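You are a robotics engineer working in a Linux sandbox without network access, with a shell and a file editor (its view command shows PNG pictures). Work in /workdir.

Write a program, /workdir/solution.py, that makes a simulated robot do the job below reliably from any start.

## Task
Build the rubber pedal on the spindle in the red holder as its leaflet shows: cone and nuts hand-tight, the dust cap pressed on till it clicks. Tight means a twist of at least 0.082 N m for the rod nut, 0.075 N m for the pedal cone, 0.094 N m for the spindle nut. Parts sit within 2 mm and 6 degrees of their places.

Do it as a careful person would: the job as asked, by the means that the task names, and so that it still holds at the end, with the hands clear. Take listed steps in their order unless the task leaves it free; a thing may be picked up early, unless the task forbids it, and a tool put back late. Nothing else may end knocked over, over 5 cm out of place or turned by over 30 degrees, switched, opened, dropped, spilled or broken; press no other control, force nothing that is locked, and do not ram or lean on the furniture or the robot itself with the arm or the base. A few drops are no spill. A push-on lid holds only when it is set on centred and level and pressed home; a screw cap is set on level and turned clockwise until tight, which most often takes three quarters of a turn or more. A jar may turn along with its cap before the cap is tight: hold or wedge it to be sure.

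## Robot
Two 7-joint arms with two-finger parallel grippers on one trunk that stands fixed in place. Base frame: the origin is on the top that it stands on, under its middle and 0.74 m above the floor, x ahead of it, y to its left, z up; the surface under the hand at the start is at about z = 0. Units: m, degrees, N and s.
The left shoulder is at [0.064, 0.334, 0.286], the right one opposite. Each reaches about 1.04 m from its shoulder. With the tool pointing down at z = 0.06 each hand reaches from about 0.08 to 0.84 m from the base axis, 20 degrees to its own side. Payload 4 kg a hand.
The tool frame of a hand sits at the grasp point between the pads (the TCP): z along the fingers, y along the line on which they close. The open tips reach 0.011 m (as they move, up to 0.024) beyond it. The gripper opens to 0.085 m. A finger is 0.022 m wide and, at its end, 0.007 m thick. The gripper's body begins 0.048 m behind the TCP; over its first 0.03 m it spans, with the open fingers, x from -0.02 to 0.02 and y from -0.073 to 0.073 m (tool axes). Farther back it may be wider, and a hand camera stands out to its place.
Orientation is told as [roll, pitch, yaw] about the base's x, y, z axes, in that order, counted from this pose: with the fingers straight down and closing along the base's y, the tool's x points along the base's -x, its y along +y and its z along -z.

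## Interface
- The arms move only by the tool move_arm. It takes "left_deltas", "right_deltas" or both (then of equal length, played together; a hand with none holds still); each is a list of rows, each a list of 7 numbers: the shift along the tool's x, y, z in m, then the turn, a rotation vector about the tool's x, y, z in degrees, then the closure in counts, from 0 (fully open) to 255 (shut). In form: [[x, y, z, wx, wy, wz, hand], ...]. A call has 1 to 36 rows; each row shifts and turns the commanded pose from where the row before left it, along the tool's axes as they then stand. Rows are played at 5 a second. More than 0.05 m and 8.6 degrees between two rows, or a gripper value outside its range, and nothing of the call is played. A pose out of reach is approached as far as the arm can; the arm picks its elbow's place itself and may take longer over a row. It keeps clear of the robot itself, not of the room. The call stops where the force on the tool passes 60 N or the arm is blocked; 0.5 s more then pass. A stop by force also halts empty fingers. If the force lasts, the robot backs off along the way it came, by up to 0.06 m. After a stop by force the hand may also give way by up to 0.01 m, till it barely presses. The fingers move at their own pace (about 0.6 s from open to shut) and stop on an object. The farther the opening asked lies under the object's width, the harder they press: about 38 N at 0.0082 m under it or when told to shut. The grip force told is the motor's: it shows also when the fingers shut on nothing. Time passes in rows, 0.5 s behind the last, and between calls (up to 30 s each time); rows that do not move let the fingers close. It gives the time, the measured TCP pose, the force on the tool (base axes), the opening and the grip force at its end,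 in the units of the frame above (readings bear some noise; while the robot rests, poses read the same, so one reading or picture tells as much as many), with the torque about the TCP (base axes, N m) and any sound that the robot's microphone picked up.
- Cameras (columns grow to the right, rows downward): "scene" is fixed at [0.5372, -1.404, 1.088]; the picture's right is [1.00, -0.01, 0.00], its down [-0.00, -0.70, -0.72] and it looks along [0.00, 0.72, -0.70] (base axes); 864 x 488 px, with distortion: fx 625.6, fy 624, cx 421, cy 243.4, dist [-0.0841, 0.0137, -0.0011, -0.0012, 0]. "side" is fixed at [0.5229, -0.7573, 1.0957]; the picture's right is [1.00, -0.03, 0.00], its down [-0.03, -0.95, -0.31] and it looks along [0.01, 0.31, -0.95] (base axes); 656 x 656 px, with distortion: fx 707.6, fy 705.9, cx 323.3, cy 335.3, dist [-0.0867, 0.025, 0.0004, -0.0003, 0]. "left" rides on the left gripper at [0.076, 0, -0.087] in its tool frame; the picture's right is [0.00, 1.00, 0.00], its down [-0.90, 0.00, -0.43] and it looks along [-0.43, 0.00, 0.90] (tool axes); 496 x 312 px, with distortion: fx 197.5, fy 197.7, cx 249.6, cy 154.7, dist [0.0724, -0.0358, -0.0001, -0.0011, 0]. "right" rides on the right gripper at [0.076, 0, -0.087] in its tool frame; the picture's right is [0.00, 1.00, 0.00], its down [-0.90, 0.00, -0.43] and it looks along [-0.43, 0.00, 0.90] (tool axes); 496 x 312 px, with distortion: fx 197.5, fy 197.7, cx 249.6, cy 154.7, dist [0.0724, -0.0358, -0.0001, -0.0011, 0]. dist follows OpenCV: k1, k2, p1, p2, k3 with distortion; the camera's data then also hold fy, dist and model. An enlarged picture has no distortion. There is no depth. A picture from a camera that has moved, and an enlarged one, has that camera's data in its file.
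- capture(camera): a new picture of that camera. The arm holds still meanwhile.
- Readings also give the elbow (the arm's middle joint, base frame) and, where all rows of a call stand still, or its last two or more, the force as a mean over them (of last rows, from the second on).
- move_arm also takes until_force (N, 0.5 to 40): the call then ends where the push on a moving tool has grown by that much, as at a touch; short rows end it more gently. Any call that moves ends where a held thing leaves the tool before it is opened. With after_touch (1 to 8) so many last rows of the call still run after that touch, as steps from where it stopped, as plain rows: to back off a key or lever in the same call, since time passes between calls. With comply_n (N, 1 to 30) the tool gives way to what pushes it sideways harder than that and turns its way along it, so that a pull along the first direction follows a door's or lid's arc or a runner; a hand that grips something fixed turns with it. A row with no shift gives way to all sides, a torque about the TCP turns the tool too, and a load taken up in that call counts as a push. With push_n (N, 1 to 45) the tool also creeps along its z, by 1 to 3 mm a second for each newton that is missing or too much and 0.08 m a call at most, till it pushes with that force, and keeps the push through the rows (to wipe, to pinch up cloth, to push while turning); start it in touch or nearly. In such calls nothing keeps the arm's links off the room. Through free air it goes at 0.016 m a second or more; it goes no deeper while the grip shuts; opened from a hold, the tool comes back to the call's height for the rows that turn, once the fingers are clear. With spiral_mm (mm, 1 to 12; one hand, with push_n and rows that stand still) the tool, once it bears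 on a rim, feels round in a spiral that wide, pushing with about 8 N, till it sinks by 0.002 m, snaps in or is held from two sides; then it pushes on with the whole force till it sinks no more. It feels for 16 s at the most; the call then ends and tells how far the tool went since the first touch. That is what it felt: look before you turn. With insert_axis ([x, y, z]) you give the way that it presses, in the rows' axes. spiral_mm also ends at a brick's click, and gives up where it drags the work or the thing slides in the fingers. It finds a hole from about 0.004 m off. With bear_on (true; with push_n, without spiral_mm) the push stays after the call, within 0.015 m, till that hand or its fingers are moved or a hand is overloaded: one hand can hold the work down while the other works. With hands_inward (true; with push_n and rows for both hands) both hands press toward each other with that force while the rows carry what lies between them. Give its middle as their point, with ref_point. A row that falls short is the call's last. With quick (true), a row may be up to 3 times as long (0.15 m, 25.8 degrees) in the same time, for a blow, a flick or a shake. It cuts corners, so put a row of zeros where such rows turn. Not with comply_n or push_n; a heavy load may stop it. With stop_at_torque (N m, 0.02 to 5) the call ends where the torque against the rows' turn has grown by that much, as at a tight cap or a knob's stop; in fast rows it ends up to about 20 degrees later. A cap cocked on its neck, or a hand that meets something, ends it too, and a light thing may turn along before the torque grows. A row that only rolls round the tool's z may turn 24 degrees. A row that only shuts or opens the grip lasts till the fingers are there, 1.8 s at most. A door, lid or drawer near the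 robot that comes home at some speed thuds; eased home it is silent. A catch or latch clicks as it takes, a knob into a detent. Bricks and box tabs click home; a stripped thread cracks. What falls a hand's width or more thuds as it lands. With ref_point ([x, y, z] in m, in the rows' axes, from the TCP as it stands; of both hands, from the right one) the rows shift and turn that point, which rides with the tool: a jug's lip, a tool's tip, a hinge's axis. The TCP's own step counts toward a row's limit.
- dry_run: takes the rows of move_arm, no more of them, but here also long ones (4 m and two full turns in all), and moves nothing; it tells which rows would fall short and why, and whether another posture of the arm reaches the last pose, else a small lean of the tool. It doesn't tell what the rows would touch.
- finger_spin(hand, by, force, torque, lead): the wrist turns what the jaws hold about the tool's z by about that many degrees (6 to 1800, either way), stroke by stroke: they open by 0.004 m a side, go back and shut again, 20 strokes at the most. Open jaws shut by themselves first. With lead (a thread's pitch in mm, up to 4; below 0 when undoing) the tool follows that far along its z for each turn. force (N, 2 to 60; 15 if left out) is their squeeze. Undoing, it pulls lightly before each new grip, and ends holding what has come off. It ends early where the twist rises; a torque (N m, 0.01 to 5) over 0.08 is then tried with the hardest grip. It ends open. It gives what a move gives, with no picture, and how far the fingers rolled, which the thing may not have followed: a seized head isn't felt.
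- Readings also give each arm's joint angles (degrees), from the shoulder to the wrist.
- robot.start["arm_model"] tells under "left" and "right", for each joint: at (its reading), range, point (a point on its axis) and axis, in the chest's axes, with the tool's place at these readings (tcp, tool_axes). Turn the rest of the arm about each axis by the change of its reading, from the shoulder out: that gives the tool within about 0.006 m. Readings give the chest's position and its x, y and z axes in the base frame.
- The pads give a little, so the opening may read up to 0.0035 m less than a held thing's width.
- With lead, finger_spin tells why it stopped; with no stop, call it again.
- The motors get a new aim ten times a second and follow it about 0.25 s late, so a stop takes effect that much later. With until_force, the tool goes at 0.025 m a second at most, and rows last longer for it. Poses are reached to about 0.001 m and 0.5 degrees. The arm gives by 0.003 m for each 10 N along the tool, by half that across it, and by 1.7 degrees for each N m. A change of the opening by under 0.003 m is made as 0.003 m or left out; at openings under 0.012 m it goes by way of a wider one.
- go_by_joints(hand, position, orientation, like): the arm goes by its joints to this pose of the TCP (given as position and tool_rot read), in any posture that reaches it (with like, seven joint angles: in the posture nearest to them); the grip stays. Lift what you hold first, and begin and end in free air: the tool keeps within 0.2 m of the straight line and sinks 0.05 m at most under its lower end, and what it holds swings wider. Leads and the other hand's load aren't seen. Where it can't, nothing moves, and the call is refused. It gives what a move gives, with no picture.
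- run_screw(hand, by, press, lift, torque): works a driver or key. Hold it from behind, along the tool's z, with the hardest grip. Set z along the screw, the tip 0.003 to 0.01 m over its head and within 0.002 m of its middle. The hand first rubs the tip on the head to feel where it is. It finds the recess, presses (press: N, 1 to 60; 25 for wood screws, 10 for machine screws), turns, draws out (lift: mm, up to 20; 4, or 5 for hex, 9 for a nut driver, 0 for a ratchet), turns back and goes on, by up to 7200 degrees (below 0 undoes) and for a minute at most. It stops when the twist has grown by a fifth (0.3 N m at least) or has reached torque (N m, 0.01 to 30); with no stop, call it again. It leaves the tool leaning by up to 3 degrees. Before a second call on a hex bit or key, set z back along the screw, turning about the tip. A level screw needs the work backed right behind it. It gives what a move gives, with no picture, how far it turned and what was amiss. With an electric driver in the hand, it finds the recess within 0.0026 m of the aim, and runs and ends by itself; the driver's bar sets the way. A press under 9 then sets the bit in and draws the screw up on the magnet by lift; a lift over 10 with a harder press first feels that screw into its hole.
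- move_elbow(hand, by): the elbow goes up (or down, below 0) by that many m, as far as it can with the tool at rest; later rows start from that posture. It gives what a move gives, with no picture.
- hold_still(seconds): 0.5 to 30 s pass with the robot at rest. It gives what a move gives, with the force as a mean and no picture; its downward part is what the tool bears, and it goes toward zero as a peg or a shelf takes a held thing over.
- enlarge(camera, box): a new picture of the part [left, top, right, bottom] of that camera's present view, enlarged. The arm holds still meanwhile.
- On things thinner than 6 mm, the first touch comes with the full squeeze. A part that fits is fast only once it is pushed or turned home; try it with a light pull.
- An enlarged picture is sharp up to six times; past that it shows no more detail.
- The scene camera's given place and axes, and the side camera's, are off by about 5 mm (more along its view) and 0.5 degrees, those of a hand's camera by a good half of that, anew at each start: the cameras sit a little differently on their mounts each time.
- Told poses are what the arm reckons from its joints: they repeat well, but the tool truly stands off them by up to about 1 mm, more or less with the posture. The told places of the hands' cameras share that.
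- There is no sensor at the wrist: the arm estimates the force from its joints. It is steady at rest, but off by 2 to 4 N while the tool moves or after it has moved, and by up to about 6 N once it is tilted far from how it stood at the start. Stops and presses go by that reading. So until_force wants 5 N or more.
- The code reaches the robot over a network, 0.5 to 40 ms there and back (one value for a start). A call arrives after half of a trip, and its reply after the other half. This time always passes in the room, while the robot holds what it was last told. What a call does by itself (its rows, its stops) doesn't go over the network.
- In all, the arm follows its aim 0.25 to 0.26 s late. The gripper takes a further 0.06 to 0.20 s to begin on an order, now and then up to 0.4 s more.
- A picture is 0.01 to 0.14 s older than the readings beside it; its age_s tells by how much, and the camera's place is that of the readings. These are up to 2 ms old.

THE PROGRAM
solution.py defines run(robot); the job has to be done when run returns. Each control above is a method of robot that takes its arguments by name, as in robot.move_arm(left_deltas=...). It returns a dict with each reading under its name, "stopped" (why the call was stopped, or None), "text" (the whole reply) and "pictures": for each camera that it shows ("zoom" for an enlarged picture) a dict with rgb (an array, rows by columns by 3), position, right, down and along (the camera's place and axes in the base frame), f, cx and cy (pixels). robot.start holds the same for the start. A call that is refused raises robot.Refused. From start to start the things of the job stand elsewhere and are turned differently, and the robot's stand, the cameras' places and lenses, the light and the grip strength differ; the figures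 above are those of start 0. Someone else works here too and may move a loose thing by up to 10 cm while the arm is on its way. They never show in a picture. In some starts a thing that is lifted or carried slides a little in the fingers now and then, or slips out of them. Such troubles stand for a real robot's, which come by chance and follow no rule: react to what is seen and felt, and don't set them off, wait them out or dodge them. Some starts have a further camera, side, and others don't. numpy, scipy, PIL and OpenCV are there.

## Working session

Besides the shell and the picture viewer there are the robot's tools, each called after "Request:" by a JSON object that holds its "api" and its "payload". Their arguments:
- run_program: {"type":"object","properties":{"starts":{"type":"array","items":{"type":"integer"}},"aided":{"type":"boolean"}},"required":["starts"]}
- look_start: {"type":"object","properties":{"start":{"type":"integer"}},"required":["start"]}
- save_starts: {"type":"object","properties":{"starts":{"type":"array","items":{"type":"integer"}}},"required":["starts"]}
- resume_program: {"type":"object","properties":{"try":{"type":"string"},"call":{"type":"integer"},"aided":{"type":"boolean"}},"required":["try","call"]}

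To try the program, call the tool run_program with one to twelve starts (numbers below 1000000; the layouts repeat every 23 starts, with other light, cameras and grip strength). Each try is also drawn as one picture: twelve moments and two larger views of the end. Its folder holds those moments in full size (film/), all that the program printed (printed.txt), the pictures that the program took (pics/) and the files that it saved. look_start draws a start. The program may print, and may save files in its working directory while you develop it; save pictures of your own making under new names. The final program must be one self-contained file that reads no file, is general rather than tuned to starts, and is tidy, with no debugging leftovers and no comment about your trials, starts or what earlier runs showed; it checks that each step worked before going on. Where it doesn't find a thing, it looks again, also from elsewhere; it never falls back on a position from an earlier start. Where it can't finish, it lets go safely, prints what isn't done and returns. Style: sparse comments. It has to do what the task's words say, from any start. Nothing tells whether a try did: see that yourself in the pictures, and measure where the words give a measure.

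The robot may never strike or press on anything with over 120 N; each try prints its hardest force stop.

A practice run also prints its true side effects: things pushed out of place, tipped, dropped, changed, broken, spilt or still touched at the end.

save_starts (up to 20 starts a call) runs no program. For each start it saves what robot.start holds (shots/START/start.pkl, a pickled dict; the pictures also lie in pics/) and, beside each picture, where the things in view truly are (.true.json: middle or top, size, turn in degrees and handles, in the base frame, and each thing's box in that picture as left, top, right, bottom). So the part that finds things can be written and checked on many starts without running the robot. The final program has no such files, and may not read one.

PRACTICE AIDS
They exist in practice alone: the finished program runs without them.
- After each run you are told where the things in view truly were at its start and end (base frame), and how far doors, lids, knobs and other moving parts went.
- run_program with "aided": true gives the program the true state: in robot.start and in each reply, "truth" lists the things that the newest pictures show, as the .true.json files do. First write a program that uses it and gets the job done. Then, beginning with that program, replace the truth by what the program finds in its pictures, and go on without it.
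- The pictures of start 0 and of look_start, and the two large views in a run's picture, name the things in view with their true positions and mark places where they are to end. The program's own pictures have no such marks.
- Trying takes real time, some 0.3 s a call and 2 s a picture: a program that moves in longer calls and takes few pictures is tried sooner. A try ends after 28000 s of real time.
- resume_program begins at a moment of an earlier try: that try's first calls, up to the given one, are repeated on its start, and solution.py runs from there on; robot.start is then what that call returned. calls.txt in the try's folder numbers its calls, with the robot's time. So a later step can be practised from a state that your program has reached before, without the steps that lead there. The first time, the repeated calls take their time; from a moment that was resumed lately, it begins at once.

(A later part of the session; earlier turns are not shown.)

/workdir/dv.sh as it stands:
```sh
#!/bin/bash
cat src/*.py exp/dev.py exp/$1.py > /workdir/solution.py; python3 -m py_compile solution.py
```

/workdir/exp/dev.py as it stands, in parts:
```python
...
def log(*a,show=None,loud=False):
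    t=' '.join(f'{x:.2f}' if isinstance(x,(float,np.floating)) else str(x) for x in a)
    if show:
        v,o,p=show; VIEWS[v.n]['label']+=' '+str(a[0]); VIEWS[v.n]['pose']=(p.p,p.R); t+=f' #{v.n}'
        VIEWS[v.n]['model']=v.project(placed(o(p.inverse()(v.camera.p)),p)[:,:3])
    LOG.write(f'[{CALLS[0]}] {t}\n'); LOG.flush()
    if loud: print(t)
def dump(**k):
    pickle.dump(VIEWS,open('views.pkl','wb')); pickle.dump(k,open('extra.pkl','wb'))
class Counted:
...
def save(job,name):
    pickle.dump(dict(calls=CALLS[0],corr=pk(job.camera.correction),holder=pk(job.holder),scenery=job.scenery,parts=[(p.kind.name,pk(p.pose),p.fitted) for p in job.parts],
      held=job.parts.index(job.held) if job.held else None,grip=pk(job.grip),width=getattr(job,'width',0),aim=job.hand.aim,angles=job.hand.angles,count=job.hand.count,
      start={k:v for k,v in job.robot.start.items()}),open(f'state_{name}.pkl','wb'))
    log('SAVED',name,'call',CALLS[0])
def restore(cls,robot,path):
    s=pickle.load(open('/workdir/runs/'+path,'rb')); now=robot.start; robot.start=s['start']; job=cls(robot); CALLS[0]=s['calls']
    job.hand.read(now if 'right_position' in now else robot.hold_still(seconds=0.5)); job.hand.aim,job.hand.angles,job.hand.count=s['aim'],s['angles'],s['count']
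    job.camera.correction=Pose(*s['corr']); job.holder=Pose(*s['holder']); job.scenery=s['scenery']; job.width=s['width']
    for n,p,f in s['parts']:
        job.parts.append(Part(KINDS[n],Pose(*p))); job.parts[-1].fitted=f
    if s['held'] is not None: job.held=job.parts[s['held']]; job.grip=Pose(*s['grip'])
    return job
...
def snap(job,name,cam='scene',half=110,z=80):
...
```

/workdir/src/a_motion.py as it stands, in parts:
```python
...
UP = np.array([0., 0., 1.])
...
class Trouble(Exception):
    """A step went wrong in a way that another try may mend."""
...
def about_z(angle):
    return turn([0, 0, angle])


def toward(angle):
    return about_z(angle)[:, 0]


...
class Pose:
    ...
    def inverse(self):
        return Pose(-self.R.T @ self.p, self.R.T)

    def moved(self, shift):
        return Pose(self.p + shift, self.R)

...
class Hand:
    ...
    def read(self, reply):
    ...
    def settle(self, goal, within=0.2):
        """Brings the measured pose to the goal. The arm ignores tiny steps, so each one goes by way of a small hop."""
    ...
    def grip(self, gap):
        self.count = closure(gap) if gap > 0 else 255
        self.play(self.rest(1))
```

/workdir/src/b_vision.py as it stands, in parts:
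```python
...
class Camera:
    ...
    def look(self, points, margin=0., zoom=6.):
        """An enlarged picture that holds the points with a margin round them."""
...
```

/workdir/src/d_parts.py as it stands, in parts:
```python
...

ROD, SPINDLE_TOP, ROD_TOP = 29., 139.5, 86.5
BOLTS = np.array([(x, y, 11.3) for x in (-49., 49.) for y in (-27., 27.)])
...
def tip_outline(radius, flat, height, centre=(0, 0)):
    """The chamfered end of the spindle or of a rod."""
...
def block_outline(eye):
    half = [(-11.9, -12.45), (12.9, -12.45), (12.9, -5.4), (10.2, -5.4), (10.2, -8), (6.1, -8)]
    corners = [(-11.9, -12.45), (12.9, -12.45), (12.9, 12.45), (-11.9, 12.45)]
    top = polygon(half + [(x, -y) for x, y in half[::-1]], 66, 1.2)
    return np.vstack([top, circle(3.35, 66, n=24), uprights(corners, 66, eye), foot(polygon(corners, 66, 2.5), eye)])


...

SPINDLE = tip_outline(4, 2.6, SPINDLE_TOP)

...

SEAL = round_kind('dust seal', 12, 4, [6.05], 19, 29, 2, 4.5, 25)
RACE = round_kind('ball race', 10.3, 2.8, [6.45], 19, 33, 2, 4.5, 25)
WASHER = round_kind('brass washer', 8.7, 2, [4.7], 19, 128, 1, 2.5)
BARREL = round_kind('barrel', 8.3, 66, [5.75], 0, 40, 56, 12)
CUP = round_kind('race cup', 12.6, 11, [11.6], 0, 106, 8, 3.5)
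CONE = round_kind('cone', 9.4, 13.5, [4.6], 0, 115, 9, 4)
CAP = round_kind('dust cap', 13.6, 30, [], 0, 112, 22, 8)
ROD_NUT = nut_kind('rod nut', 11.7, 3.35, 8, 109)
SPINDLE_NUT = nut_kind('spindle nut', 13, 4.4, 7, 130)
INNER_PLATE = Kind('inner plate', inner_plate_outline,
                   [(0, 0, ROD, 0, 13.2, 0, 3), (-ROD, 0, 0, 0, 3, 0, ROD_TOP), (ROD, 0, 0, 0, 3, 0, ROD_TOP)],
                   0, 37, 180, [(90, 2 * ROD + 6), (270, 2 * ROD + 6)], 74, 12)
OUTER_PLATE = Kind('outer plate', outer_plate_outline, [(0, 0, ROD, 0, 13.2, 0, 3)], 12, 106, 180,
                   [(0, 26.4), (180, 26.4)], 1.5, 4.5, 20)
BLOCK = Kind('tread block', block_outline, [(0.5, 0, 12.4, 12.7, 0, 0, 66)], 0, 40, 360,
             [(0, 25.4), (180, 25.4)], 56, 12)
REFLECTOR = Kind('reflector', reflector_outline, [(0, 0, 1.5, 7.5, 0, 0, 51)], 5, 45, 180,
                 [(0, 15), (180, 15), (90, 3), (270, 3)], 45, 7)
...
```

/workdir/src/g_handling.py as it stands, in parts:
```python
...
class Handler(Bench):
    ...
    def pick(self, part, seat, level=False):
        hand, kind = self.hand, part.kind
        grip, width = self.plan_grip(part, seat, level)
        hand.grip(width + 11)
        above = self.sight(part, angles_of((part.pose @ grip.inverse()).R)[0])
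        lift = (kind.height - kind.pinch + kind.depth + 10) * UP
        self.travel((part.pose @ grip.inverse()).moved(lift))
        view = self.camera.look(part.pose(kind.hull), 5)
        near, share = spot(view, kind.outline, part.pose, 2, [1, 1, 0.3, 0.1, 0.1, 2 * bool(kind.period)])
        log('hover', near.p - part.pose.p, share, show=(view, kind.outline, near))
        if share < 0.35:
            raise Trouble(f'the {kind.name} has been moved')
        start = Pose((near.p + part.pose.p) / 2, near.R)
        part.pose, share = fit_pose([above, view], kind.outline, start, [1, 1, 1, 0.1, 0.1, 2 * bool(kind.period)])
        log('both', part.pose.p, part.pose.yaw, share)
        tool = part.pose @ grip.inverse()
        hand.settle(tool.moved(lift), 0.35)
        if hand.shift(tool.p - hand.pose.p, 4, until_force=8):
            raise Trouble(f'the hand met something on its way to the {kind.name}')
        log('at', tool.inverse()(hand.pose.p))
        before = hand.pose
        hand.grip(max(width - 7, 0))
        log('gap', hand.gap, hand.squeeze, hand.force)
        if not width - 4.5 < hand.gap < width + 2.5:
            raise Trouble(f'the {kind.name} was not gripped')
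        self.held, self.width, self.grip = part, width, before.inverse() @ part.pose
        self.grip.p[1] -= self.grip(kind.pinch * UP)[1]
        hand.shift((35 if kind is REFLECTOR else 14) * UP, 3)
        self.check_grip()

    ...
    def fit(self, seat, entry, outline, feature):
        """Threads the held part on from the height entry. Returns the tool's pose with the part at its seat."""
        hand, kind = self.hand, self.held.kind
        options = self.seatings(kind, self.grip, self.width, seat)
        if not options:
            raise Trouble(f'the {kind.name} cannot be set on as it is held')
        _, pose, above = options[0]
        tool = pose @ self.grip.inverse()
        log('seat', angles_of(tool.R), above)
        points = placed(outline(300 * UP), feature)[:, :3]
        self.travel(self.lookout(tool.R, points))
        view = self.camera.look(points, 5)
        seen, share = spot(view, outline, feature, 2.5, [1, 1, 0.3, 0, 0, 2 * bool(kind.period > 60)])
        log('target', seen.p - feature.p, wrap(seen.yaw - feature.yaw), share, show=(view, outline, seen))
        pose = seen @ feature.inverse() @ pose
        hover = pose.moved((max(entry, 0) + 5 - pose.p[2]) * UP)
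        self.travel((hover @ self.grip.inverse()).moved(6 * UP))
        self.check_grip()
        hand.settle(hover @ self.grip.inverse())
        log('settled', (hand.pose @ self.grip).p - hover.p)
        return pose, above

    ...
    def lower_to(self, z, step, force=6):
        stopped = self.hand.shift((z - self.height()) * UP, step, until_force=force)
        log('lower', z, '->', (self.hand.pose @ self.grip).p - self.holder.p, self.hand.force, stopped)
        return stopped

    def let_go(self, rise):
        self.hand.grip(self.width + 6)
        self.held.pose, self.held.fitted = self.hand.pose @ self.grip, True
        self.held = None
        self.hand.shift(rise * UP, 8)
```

View /workdir/tmp/m1.png

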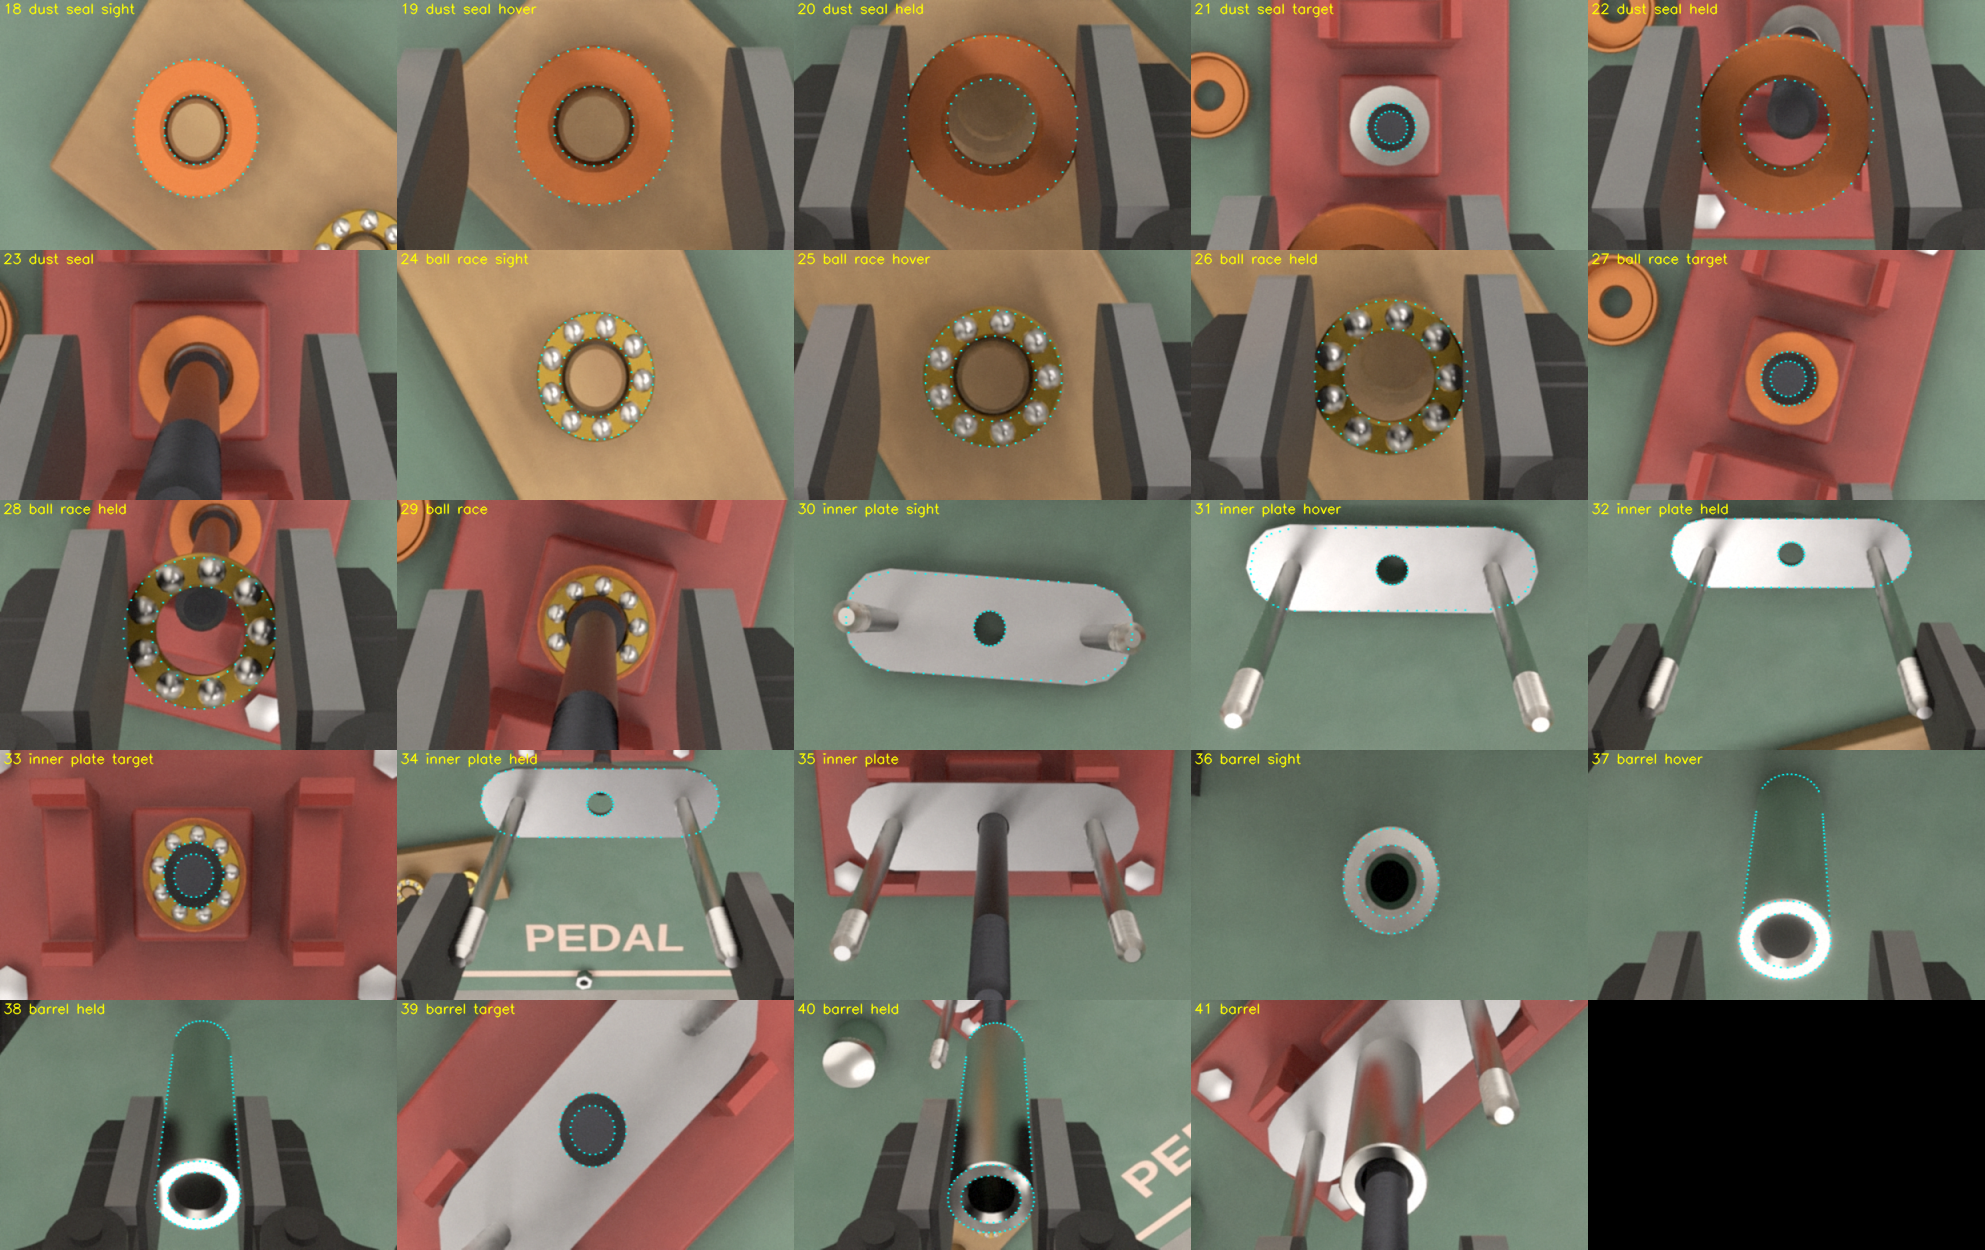

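```bash
cd /workdir && python3 - <<'EOF'
s=open('src/d_parts.py').read()
s=s.replace("ROD, SPINDLE_TOP, ROD_TOP = 29., 139.5, 86.5","ROD, SPINDLE_TOP, ROD_TOP = 29., 139.5, 83.")
s=s.replace("[6.05], 19, 29,","[6.05], 19, 30,").replace("[6.45], 19, 33,","[6.45], 19, 34,").replace("[5.75], 0, 40,","[5.75], 0, 41,")
s=s.replace("0, 37, 180, [(90, 2 * ROD + 6), (270, 2 * ROD + 6)], 74, 12)","3.7, 38, 180, [(90, 2 * ROD + 6), (270, 2 * ROD + 6)], 71, 12)")
s=s.replace("12, 106, 180,","12, 107, 180,").replace("0, 40, 360,","0, 41, 360,").replace("3.35, 8, 109)","3.35, 8, 110)").replace("[11.6], 0, 106,","[11.6], 0, 107,")
s=s.replace("SPINDLE = tip_outline(4, 2.6, SPINDLE_TOP)","""def rods_outline(eye):
    return np.vstack([ROD_END(eye - [x, 0, 0]) + [x, 0, 0, 0, 0, 0] for x in (-ROD, ROD)])


def block_top_outline(eye):
    return block_outline(66 * UP)[:-24]


SPINDLE, ROD_END = tip_outline(4, 2.6, SPINDLE_TOP), tip_outline(3, 1.7, ROD_TOP)""")
open('src/d_parts.py','w').write(s)
s=open('src/g_handling.py').read()
s=s.replace("hand.grip(max(width - 7, 0))","hand.grip(max(width - 10, 0))")
s=s.replace("2 * bool(kind.period > 60)])","2 * (kind in (OUTER_PLATE, REFLECTOR))])")
open('src/g_handling.py','w').write(s)
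EOF
cat > exp/e6.py <<'EOF'
def run(robot):
    robot=Counted(robot); job=restore(Handler,robot,'008_start0/state_barrel.pkl')
    try:
        for p in job.parts:
            if p.fitted: p.pose.p[2]=p.kind.seat
        def one(kind): return min((p for p in job.parts if p.kind is kind and not p.fitted),key=lambda p:p.pose.p[0])
        plate=[p for p in job.parts if p.kind is INNER_PLATE][0]; blocks=[]
        for side in (0,180):
            kind=BLOCK; LABEL[0]=kind.name; part=one(kind)
            seat=job.holder@Pose(ROD*toward(side)+kind.seat*UP,about_z(side))
            job.pick(part,seat)
            pose,above=job.fit(seat,121,ROD_END,seat.moved(-3*UP))
            if job.lower_to(121-6,1): raise Trouble('hit')
            job.lower_to(kind.seat+above+4,3); job.lower_to(kind.seat+above-(above==0)*3,1)
            job.let_go(60); part.pose=pose; blocks.append(part)
            job.camera.look(pose(kind.hull),8)
            snap(job,f'block{side}'); save(job,f'block{side}')
        for k,b in enumerate(blocks):
            kind=REFLECTOR; LABEL[0]=kind.name; part=one(kind)
            seat=b.pose@Pose([8.15,0,4])
            job.pick(part,seat)
            pose,above=job.fit(seat,107,block_top_outline,b.pose)
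            if job.lower_to(107-6,1): raise Trouble('hit')
            job.lower_to(kind.seat+above+4,3); job.lower_to(kind.seat+above-(above==0)*3,1)
            job.let_go(60); part.pose=pose
            job.camera.look(pose(kind.hull),8)
            snap(job,f'refl{k}'); save(job,f'refl{k}')
        kind=OUTER_PLATE; LABEL[0]=kind.name; part=one(kind); seat=job.holder.moved(kind.seat*UP)
        job.pick(part,seat)
        pose,above=job.fit(seat,SPINDLE_TOP,rods_outline,job.holder.moved(38*UP))
        job.lower_to(126,3); job.hand.settle(pose.moved(18*UP)@job.grip.inverse())
        job.lower_to(kind.seat+above-(above==0)*3,1)
        job.let_go(60); part.pose=pose
        job.camera.look(pose(kind.hull),8)
        snap(job,f'outer'); save(job,f'outer')
    except Trouble as e: log('TROUBLE',e,loud=True)
    finally: dump()
EOF
./dv.sh e6; tail -3 runs/008_start0/calls.txt | cut -c1-200; head -3 runs/008_start0/calls.txt | cut -c1-200
```

```text
146 238.0 s move_arm
147 238.0 s enlarge
148 238.1 s enlarge
1 2.5 s move_arm
2 7.8 s move_arm
3 7.8 s enlarge
```

Request:
{"api": "resume_program", "payload": {"try": "008_start0", "call": 148, "aided": true}}

```text
start 0: the program ran to its end; ended at 469 s after 151 calls; force stops 0; side effects: none; picture: runs/009_start0/film.png
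truly, at the start (base frame, m): dust seal middle [0.404, -0.333, 0.021], turned -36.0 degrees; pedal ball race middle [0.438, -0.358, 0.021], turned -36.0 degrees; inner plate middle [0.521, -0.26, 0.043], turned -55.0 degrees; pedal barrel middle [0.567, -0.233, 0.033], turned -3.0 degrees; tread block middle [0.587, -0.174, 0.033], turned 4.0 degrees; tread block middle [0.635, -0.262, 0.033], turned 73.0 degrees; pedal reflector middle [0.748, -0.331, 0.031], turned -46.0 degrees; pedal reflector middle [0.783, -0.366, 0.031], turned -46.0 degrees; outer plate middle [0.863, -0.455, 0.014], turned -45.0 degrees; race cup middle [0.703, -0.356, 0.005], turned -46.0 degrees; pedal ball race middle [0.472, -0.382, 0.021], turned -36.0 degrees; brass washer middle [0.506, -0.407, 0.02], turned -36.0 degrees; rod nut middle [0.488, -0.534, 0.004], turned 63.0 degrees; rod nut middle [0.842, -0.503, 0.004], turned 98.0 degrees; pedal cone middle [0.836, -0.632, 0.007], turned -120.0 degrees; spindle nut middle [0.74, -0.51, 0.004], turned -163.0 degrees
truly, at the end (base frame, m): dust seal middle [0.658, -0.389, 0.032], turned -179.0 degrees; pedal ball race middle [0.658, -0.389, 0.036], turned 1.0 degrees; inner plate middle [0.658, -0.389, 0.077], turned -44.0 degrees; pedal barrel middle [0.658, -0.389, 0.074], turned -14.0 degrees; tread block middle [0.679, -0.41, 0.074], turned -44.0 degrees; tread block middle [0.636, -0.368, 0.074], turned 134.0 degrees; pedal reflector middle [0.724, -0.459, 0.002], turned -42.0 degrees; pedal reflector middle [0.687, -0.345, 0.009], turned 142.0 degrees; outer plate middle [0.658, -0.389, 0.109], turned -44.0 degrees; race cup middle [0.703, -0.356, 0.005], turned -47.0 degrees; pedal ball race middle [0.472, -0.382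, 0.021], turned -36.0 degrees; brass washer middle [0.506, -0.407, 0.02], turned -36.0 degrees; rod nut middle [0.488, -0.534, 0.004], turned 63.0 degrees; rod nut middle [0.842, -0.503, 0.004], turned 98.0 degrees; pedal cone middle [0.836, -0.632, 0.007], turned -120.0 degrees; spindle nut middle [0.74, -0.51, 0.004], turned -163.0 degrees
```

```bash
cd /workdir && grep -v "true \(dust\|pedal b\|inner\)" runs/009_start0/log.txt | cut -c1-150; python3 vw.py 009 "range(0,35)" 6 0.66
```

```text
[148] grip tread block 3.20 [ 4. -0.  0.] 25.40 room 25.00
[151] sight tread block [ 586.27 -174.57    0.04] 3.38 0.80 #0
[153] hover [0.16 0.3  0.1 ] 0.77 #1
[153] both [ 586.27 -174.27   -0.11] 3.64 0.74
[156] at [-0.03 -0.56 -0.24]
[157] gap 24.00 36.80 [ 0.2 -0.6 -0.7]
[159] held [-0.65 -0.02  1.28] [-0.14  0.34  0.09] 0.69 0.46 24.00 #2
[159] seat [-45.19  -0.14   0.36] 0
[161] target [-0.47  0.83 -0.02] 0.00 0.91 #3
[163] held [-2.87 -0.4   3.89] [-0.23  1.42  0.14] 0.66 0.55 24.00 #4
[169] settled [-0.41 -0.04  0.43]
[170] lower 115 -> [ 19.28 -19.17 114.48] [ 0.5 -2.  -0.1] None
[171] lower 45 -> [ 20.38 -19.07  44.58] [ 1.5 -1.5 -1.6] None
[172] lower 38 -> [ 19.58 -18.87  37.88] [ 0.7 -0.5 -2.1] None
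[176]   true tread block [29.9  0.7 74. ] [0.041, 0.107] yaw 0.15 tilt 0
[176] SAVED block0 call 176
[176] grip tread block 8.50 [-107.   -0.    0.] 25.40 room 25.00
[179] sight tread block [ 634.54 -263.11    0.03] 72.57 0.83 #6
[183] hover [ 0.14 -0.04  0.03] 0.78 #7
[183] both [ 634.62 -263.14    0.11] 72.86 0.84
[189] at [-0.89  0.08  0.38]
[190] gap 24.00 30.90 [ 1.5 -0.8  1. ]
[192] held [0.2  0.08 0.29] [ 0.12 -0.03 -0.13] 0.62 0.46 24.00 #8
[192] seat [-45.15   0.05  -0.12] 0
[194] target [-0.56  0.07 -0.02] 0.00 0.80 #9
[196] held [-0.08  0.19  0.29] [ 0.02  0.13 -0.03] 0.66 0.45 24.00 #10
[202] settled [-0.55 -0.08  0.33]
[203] lower 115 -> [-21.56  20.75 114.97] [ 0.9  0.1 -1.1] None
[204] lower 45 -> [-21.56  20.55  45.27] [-0.7 -1.   0.6] None
[205] lower 38 -> [-21.36  20.45  40.37] [-1.  -0.8  3. ] None
[209]   true tread block [29.1  1.4 74. ] [0.041, 0.107] yaw 1.15 tilt 0
[209]   true tread block [-30.2  -0.2  74. ] [0.041, 0.107] yaw -179.85 tilt 0
[209] SAVED block180 call 209
[209] grip reflector 62.31 [-46.  -0.   0.] 15 room 25.00
[212] sight reflector [ 747.98 -330.89    5.  ] -46.14 0.66 #12
[214] hover [ 0.3  -0.28 -0.03] 0.58 #13
[214] both [ 748.04 -330.84    4.32] -45.61 0.62
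[217] at [0.16 0.2  0.19]
[218] gap 14.70 32.90 [ 0.4 -1.1  1. ]
[220] held [-2.16 -0.25  2.93] [0.1  0.67 0.02] 0.85 0.85 14.70 #14
[220] seat [-45.02  -0.67  -0.11] 26
[222] target [ 0.52 -0.26  0.05] 0.63 0.60 #15
[224] held [-0.65  0.24  0.45] [0.01 0.6  0.07] 0.85 0.82 14.70 #16
[230] settled [ 0.15 -0.1   0.11]
[231] lower 101 -> [ 26.27 -25.31 100.86] [-0.7 -0.6  0.6] None
[232] lower 75 -> [ 27.4  -26.32  97.04] [ 0.4 -1.8  0.2] stopped in row 5 (right hand): the force on the tool changed by as much as was asked; the co
[233] lower 71 -> [ 25.88 -25.8   71.63] [ 1.4 -2.8  2.1] None
[237]   true tread block [29.9  0.7 74. ] [0.041, 0.107] yaw 1.15 tilt 0
[237]   true tread block [-30.2  -0.2  74. ] [0.041, 0.107] yaw -179.85 tilt 0
[237] SAVED refl0 call 237
[237] grip reflector 66.44 [-46.   5.   0.] 15 room 25.00
[240] sight reflector [ 783.43 -366.67    5.  ] -45.81 0.58 #18
[242] hover [-0.61 -0.27 -0.02] 0.46 #19
[242] both [ 782.72 -366.65    4.2 ] -45.61 0.57
[249] at [-0.12  0.34  0.62]
[250] gap 14.70 31.60 [ 0.3 -0.1  1.3]
[252] held [-0.89  0.08 -0.03] [-0.08  0.51 -0.03] 0.85 0.64 14.70 #20
[252] seat [-45.17   4.39  -0.03] 26
[254] target [0.36 0.03 0.07] -0.28 0.67 #21
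[256] held [-1.35  0.11  3.23] [0.31 0.07 0.02] 0.92 0.67 14.70 #22
[262] settled [-0.04 -0.16  0.52]
[263] lower 101 -> [-26.23  26.99 101.97] [0.3 0.4 3. ] None
[264] lower 75 -> [-26.11  27.11 100.57] [ 0.1 -0.6 -2.1] stopped in row 4 (right hand): the force on the tool changed by as much as was asked; the co
[265] lower 71 -> [-26.23  27.29  98.27] [-1.  -0.5 -0.6] stopped in row 8 (right hand): the force on the tool changed by as much as was asked; the co
[269]   true tread block [29.9  0.7 74. ] [0.041, 0.107] yaw 1.15 tilt 0
[269]   true tread block [-30.2  -0.2  74. ] [0.041, 0.107] yaw 179.15 tilt 0
[269]   true pedal reflector [-37.3   8.3 114. ] [0.107, 0.122] yaw -94.85 tilt 90
[269] SAVED refl1 call 269
[269] grip outer plate 12.48 [-45.  25.  -0.] 26.40 room 19.47
[272] sight outer plate [ 862.8  -455.04   12.07] -45.56 1.00 #24
[274] hover [-0.26  0.02  0.01] 1.00 #25
[274] both [ 862.66 -455.05   12.26] -45.58 1.00
[281] at [-0.59  1.11  0.57]
[282] gap 26.50 32.30 [-0.5  0.2  0.3]
[284] held [-1.18 -0.32  0.98] [ 0.04 -0.14 -0.1 ] 0.94 0.91 26.50 #26
[284] seat [-45.18  25.04   0.  ] 0
[286] target [ 0.49 -0.13 -0.08] 1.01 0.76 #27
[288] held [ 0.04 -0.13  0.19] [0.01 0.11 0.01] 0.81 0.84 26.50 #28
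[293] settled [ 0.07 -0.18  0.23]
[294] lower 126 -> [  0.63  -0.34 125.08] [-0.4  0.   0. ] None
[295] lower 104 -> [  0.84  -0.55 106.66] [-1.4 -0.2  3.8] None
[299]   true tread block [29.9  0.7 74. ] [0.041, 0.107] yaw 1.15 tilt 0
[299]   true tread block [-30.2  -0.2  74. ] [0.041, 0.107] yaw 179.15 tilt 0
[299]   true outer plate [  0.2   0.6 109. ] [0.107, 0.11] yaw 1.15 tilt 0
[299] SAVED outer call 299
```

View /workdir/tmp/m1.png

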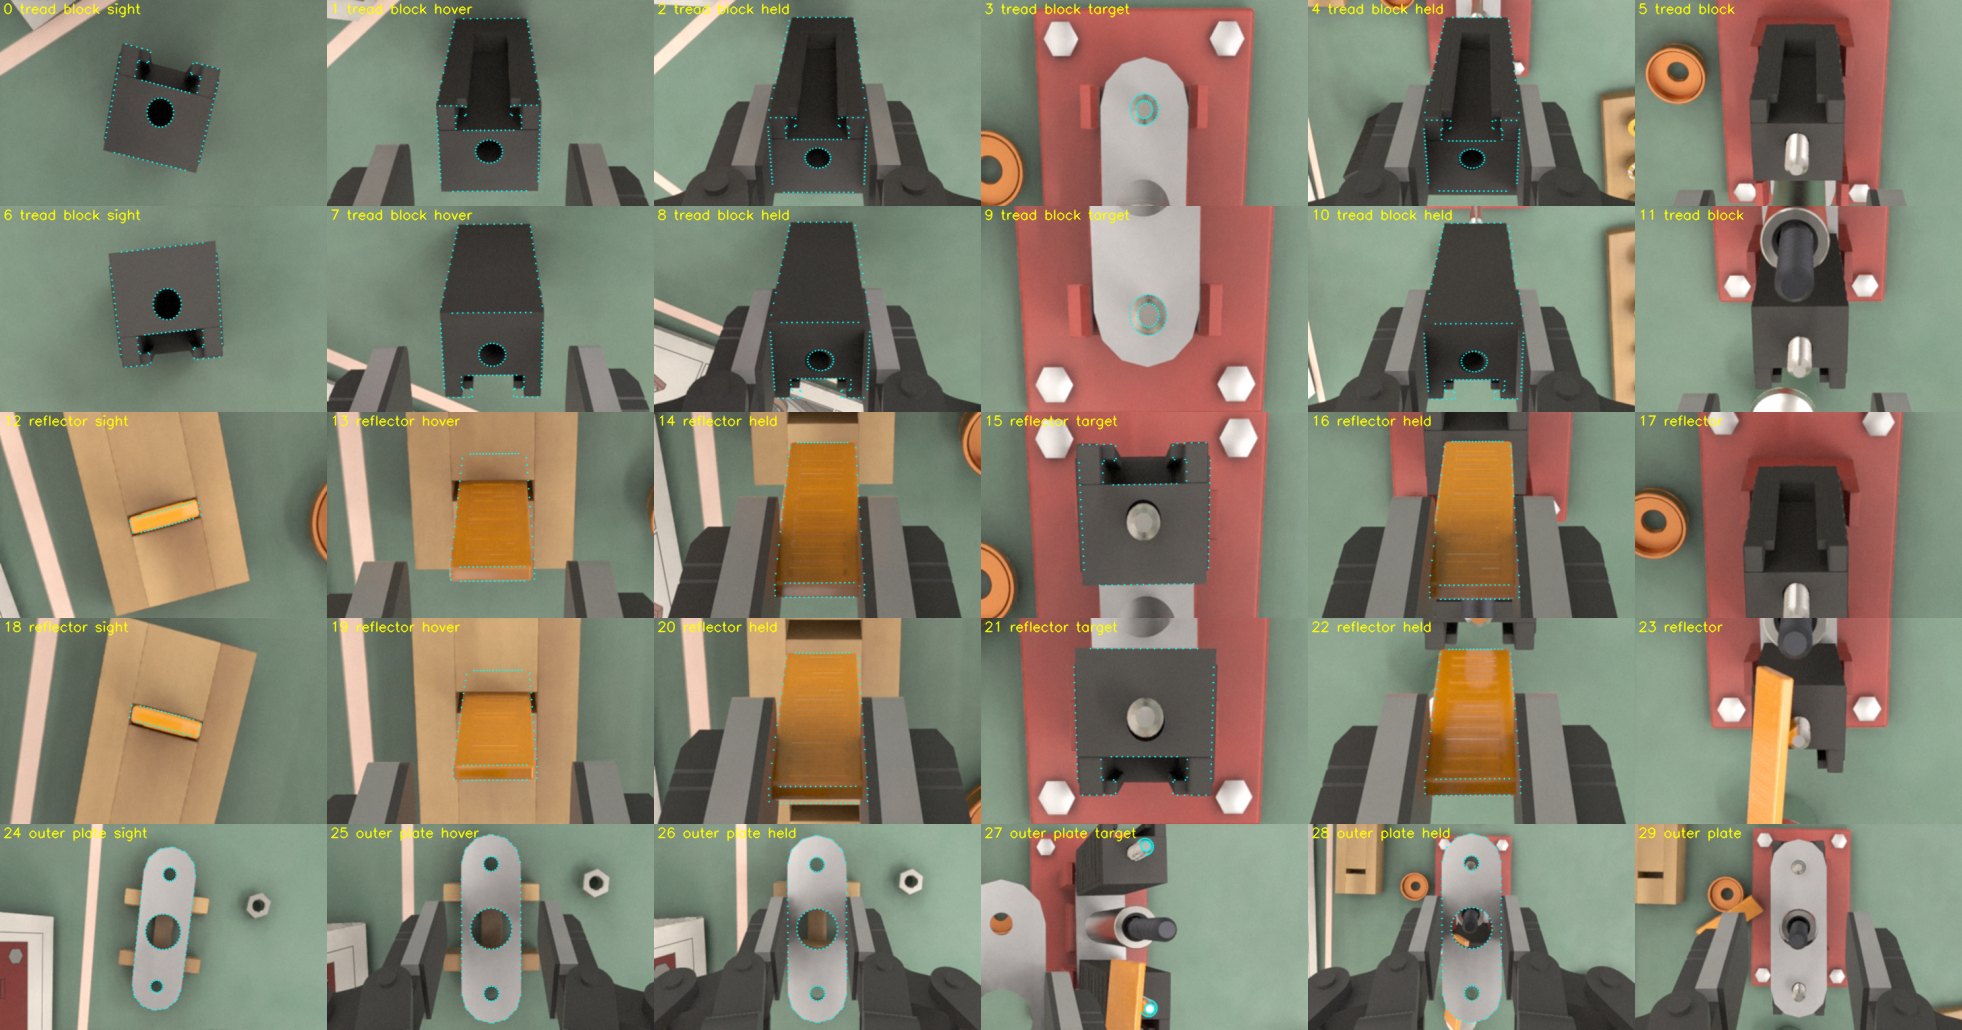

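```bash
cd /workdir && python3 vw.py 009 "[2,15,16,13,12,3]" 2 2
```

```text
(no output)
```

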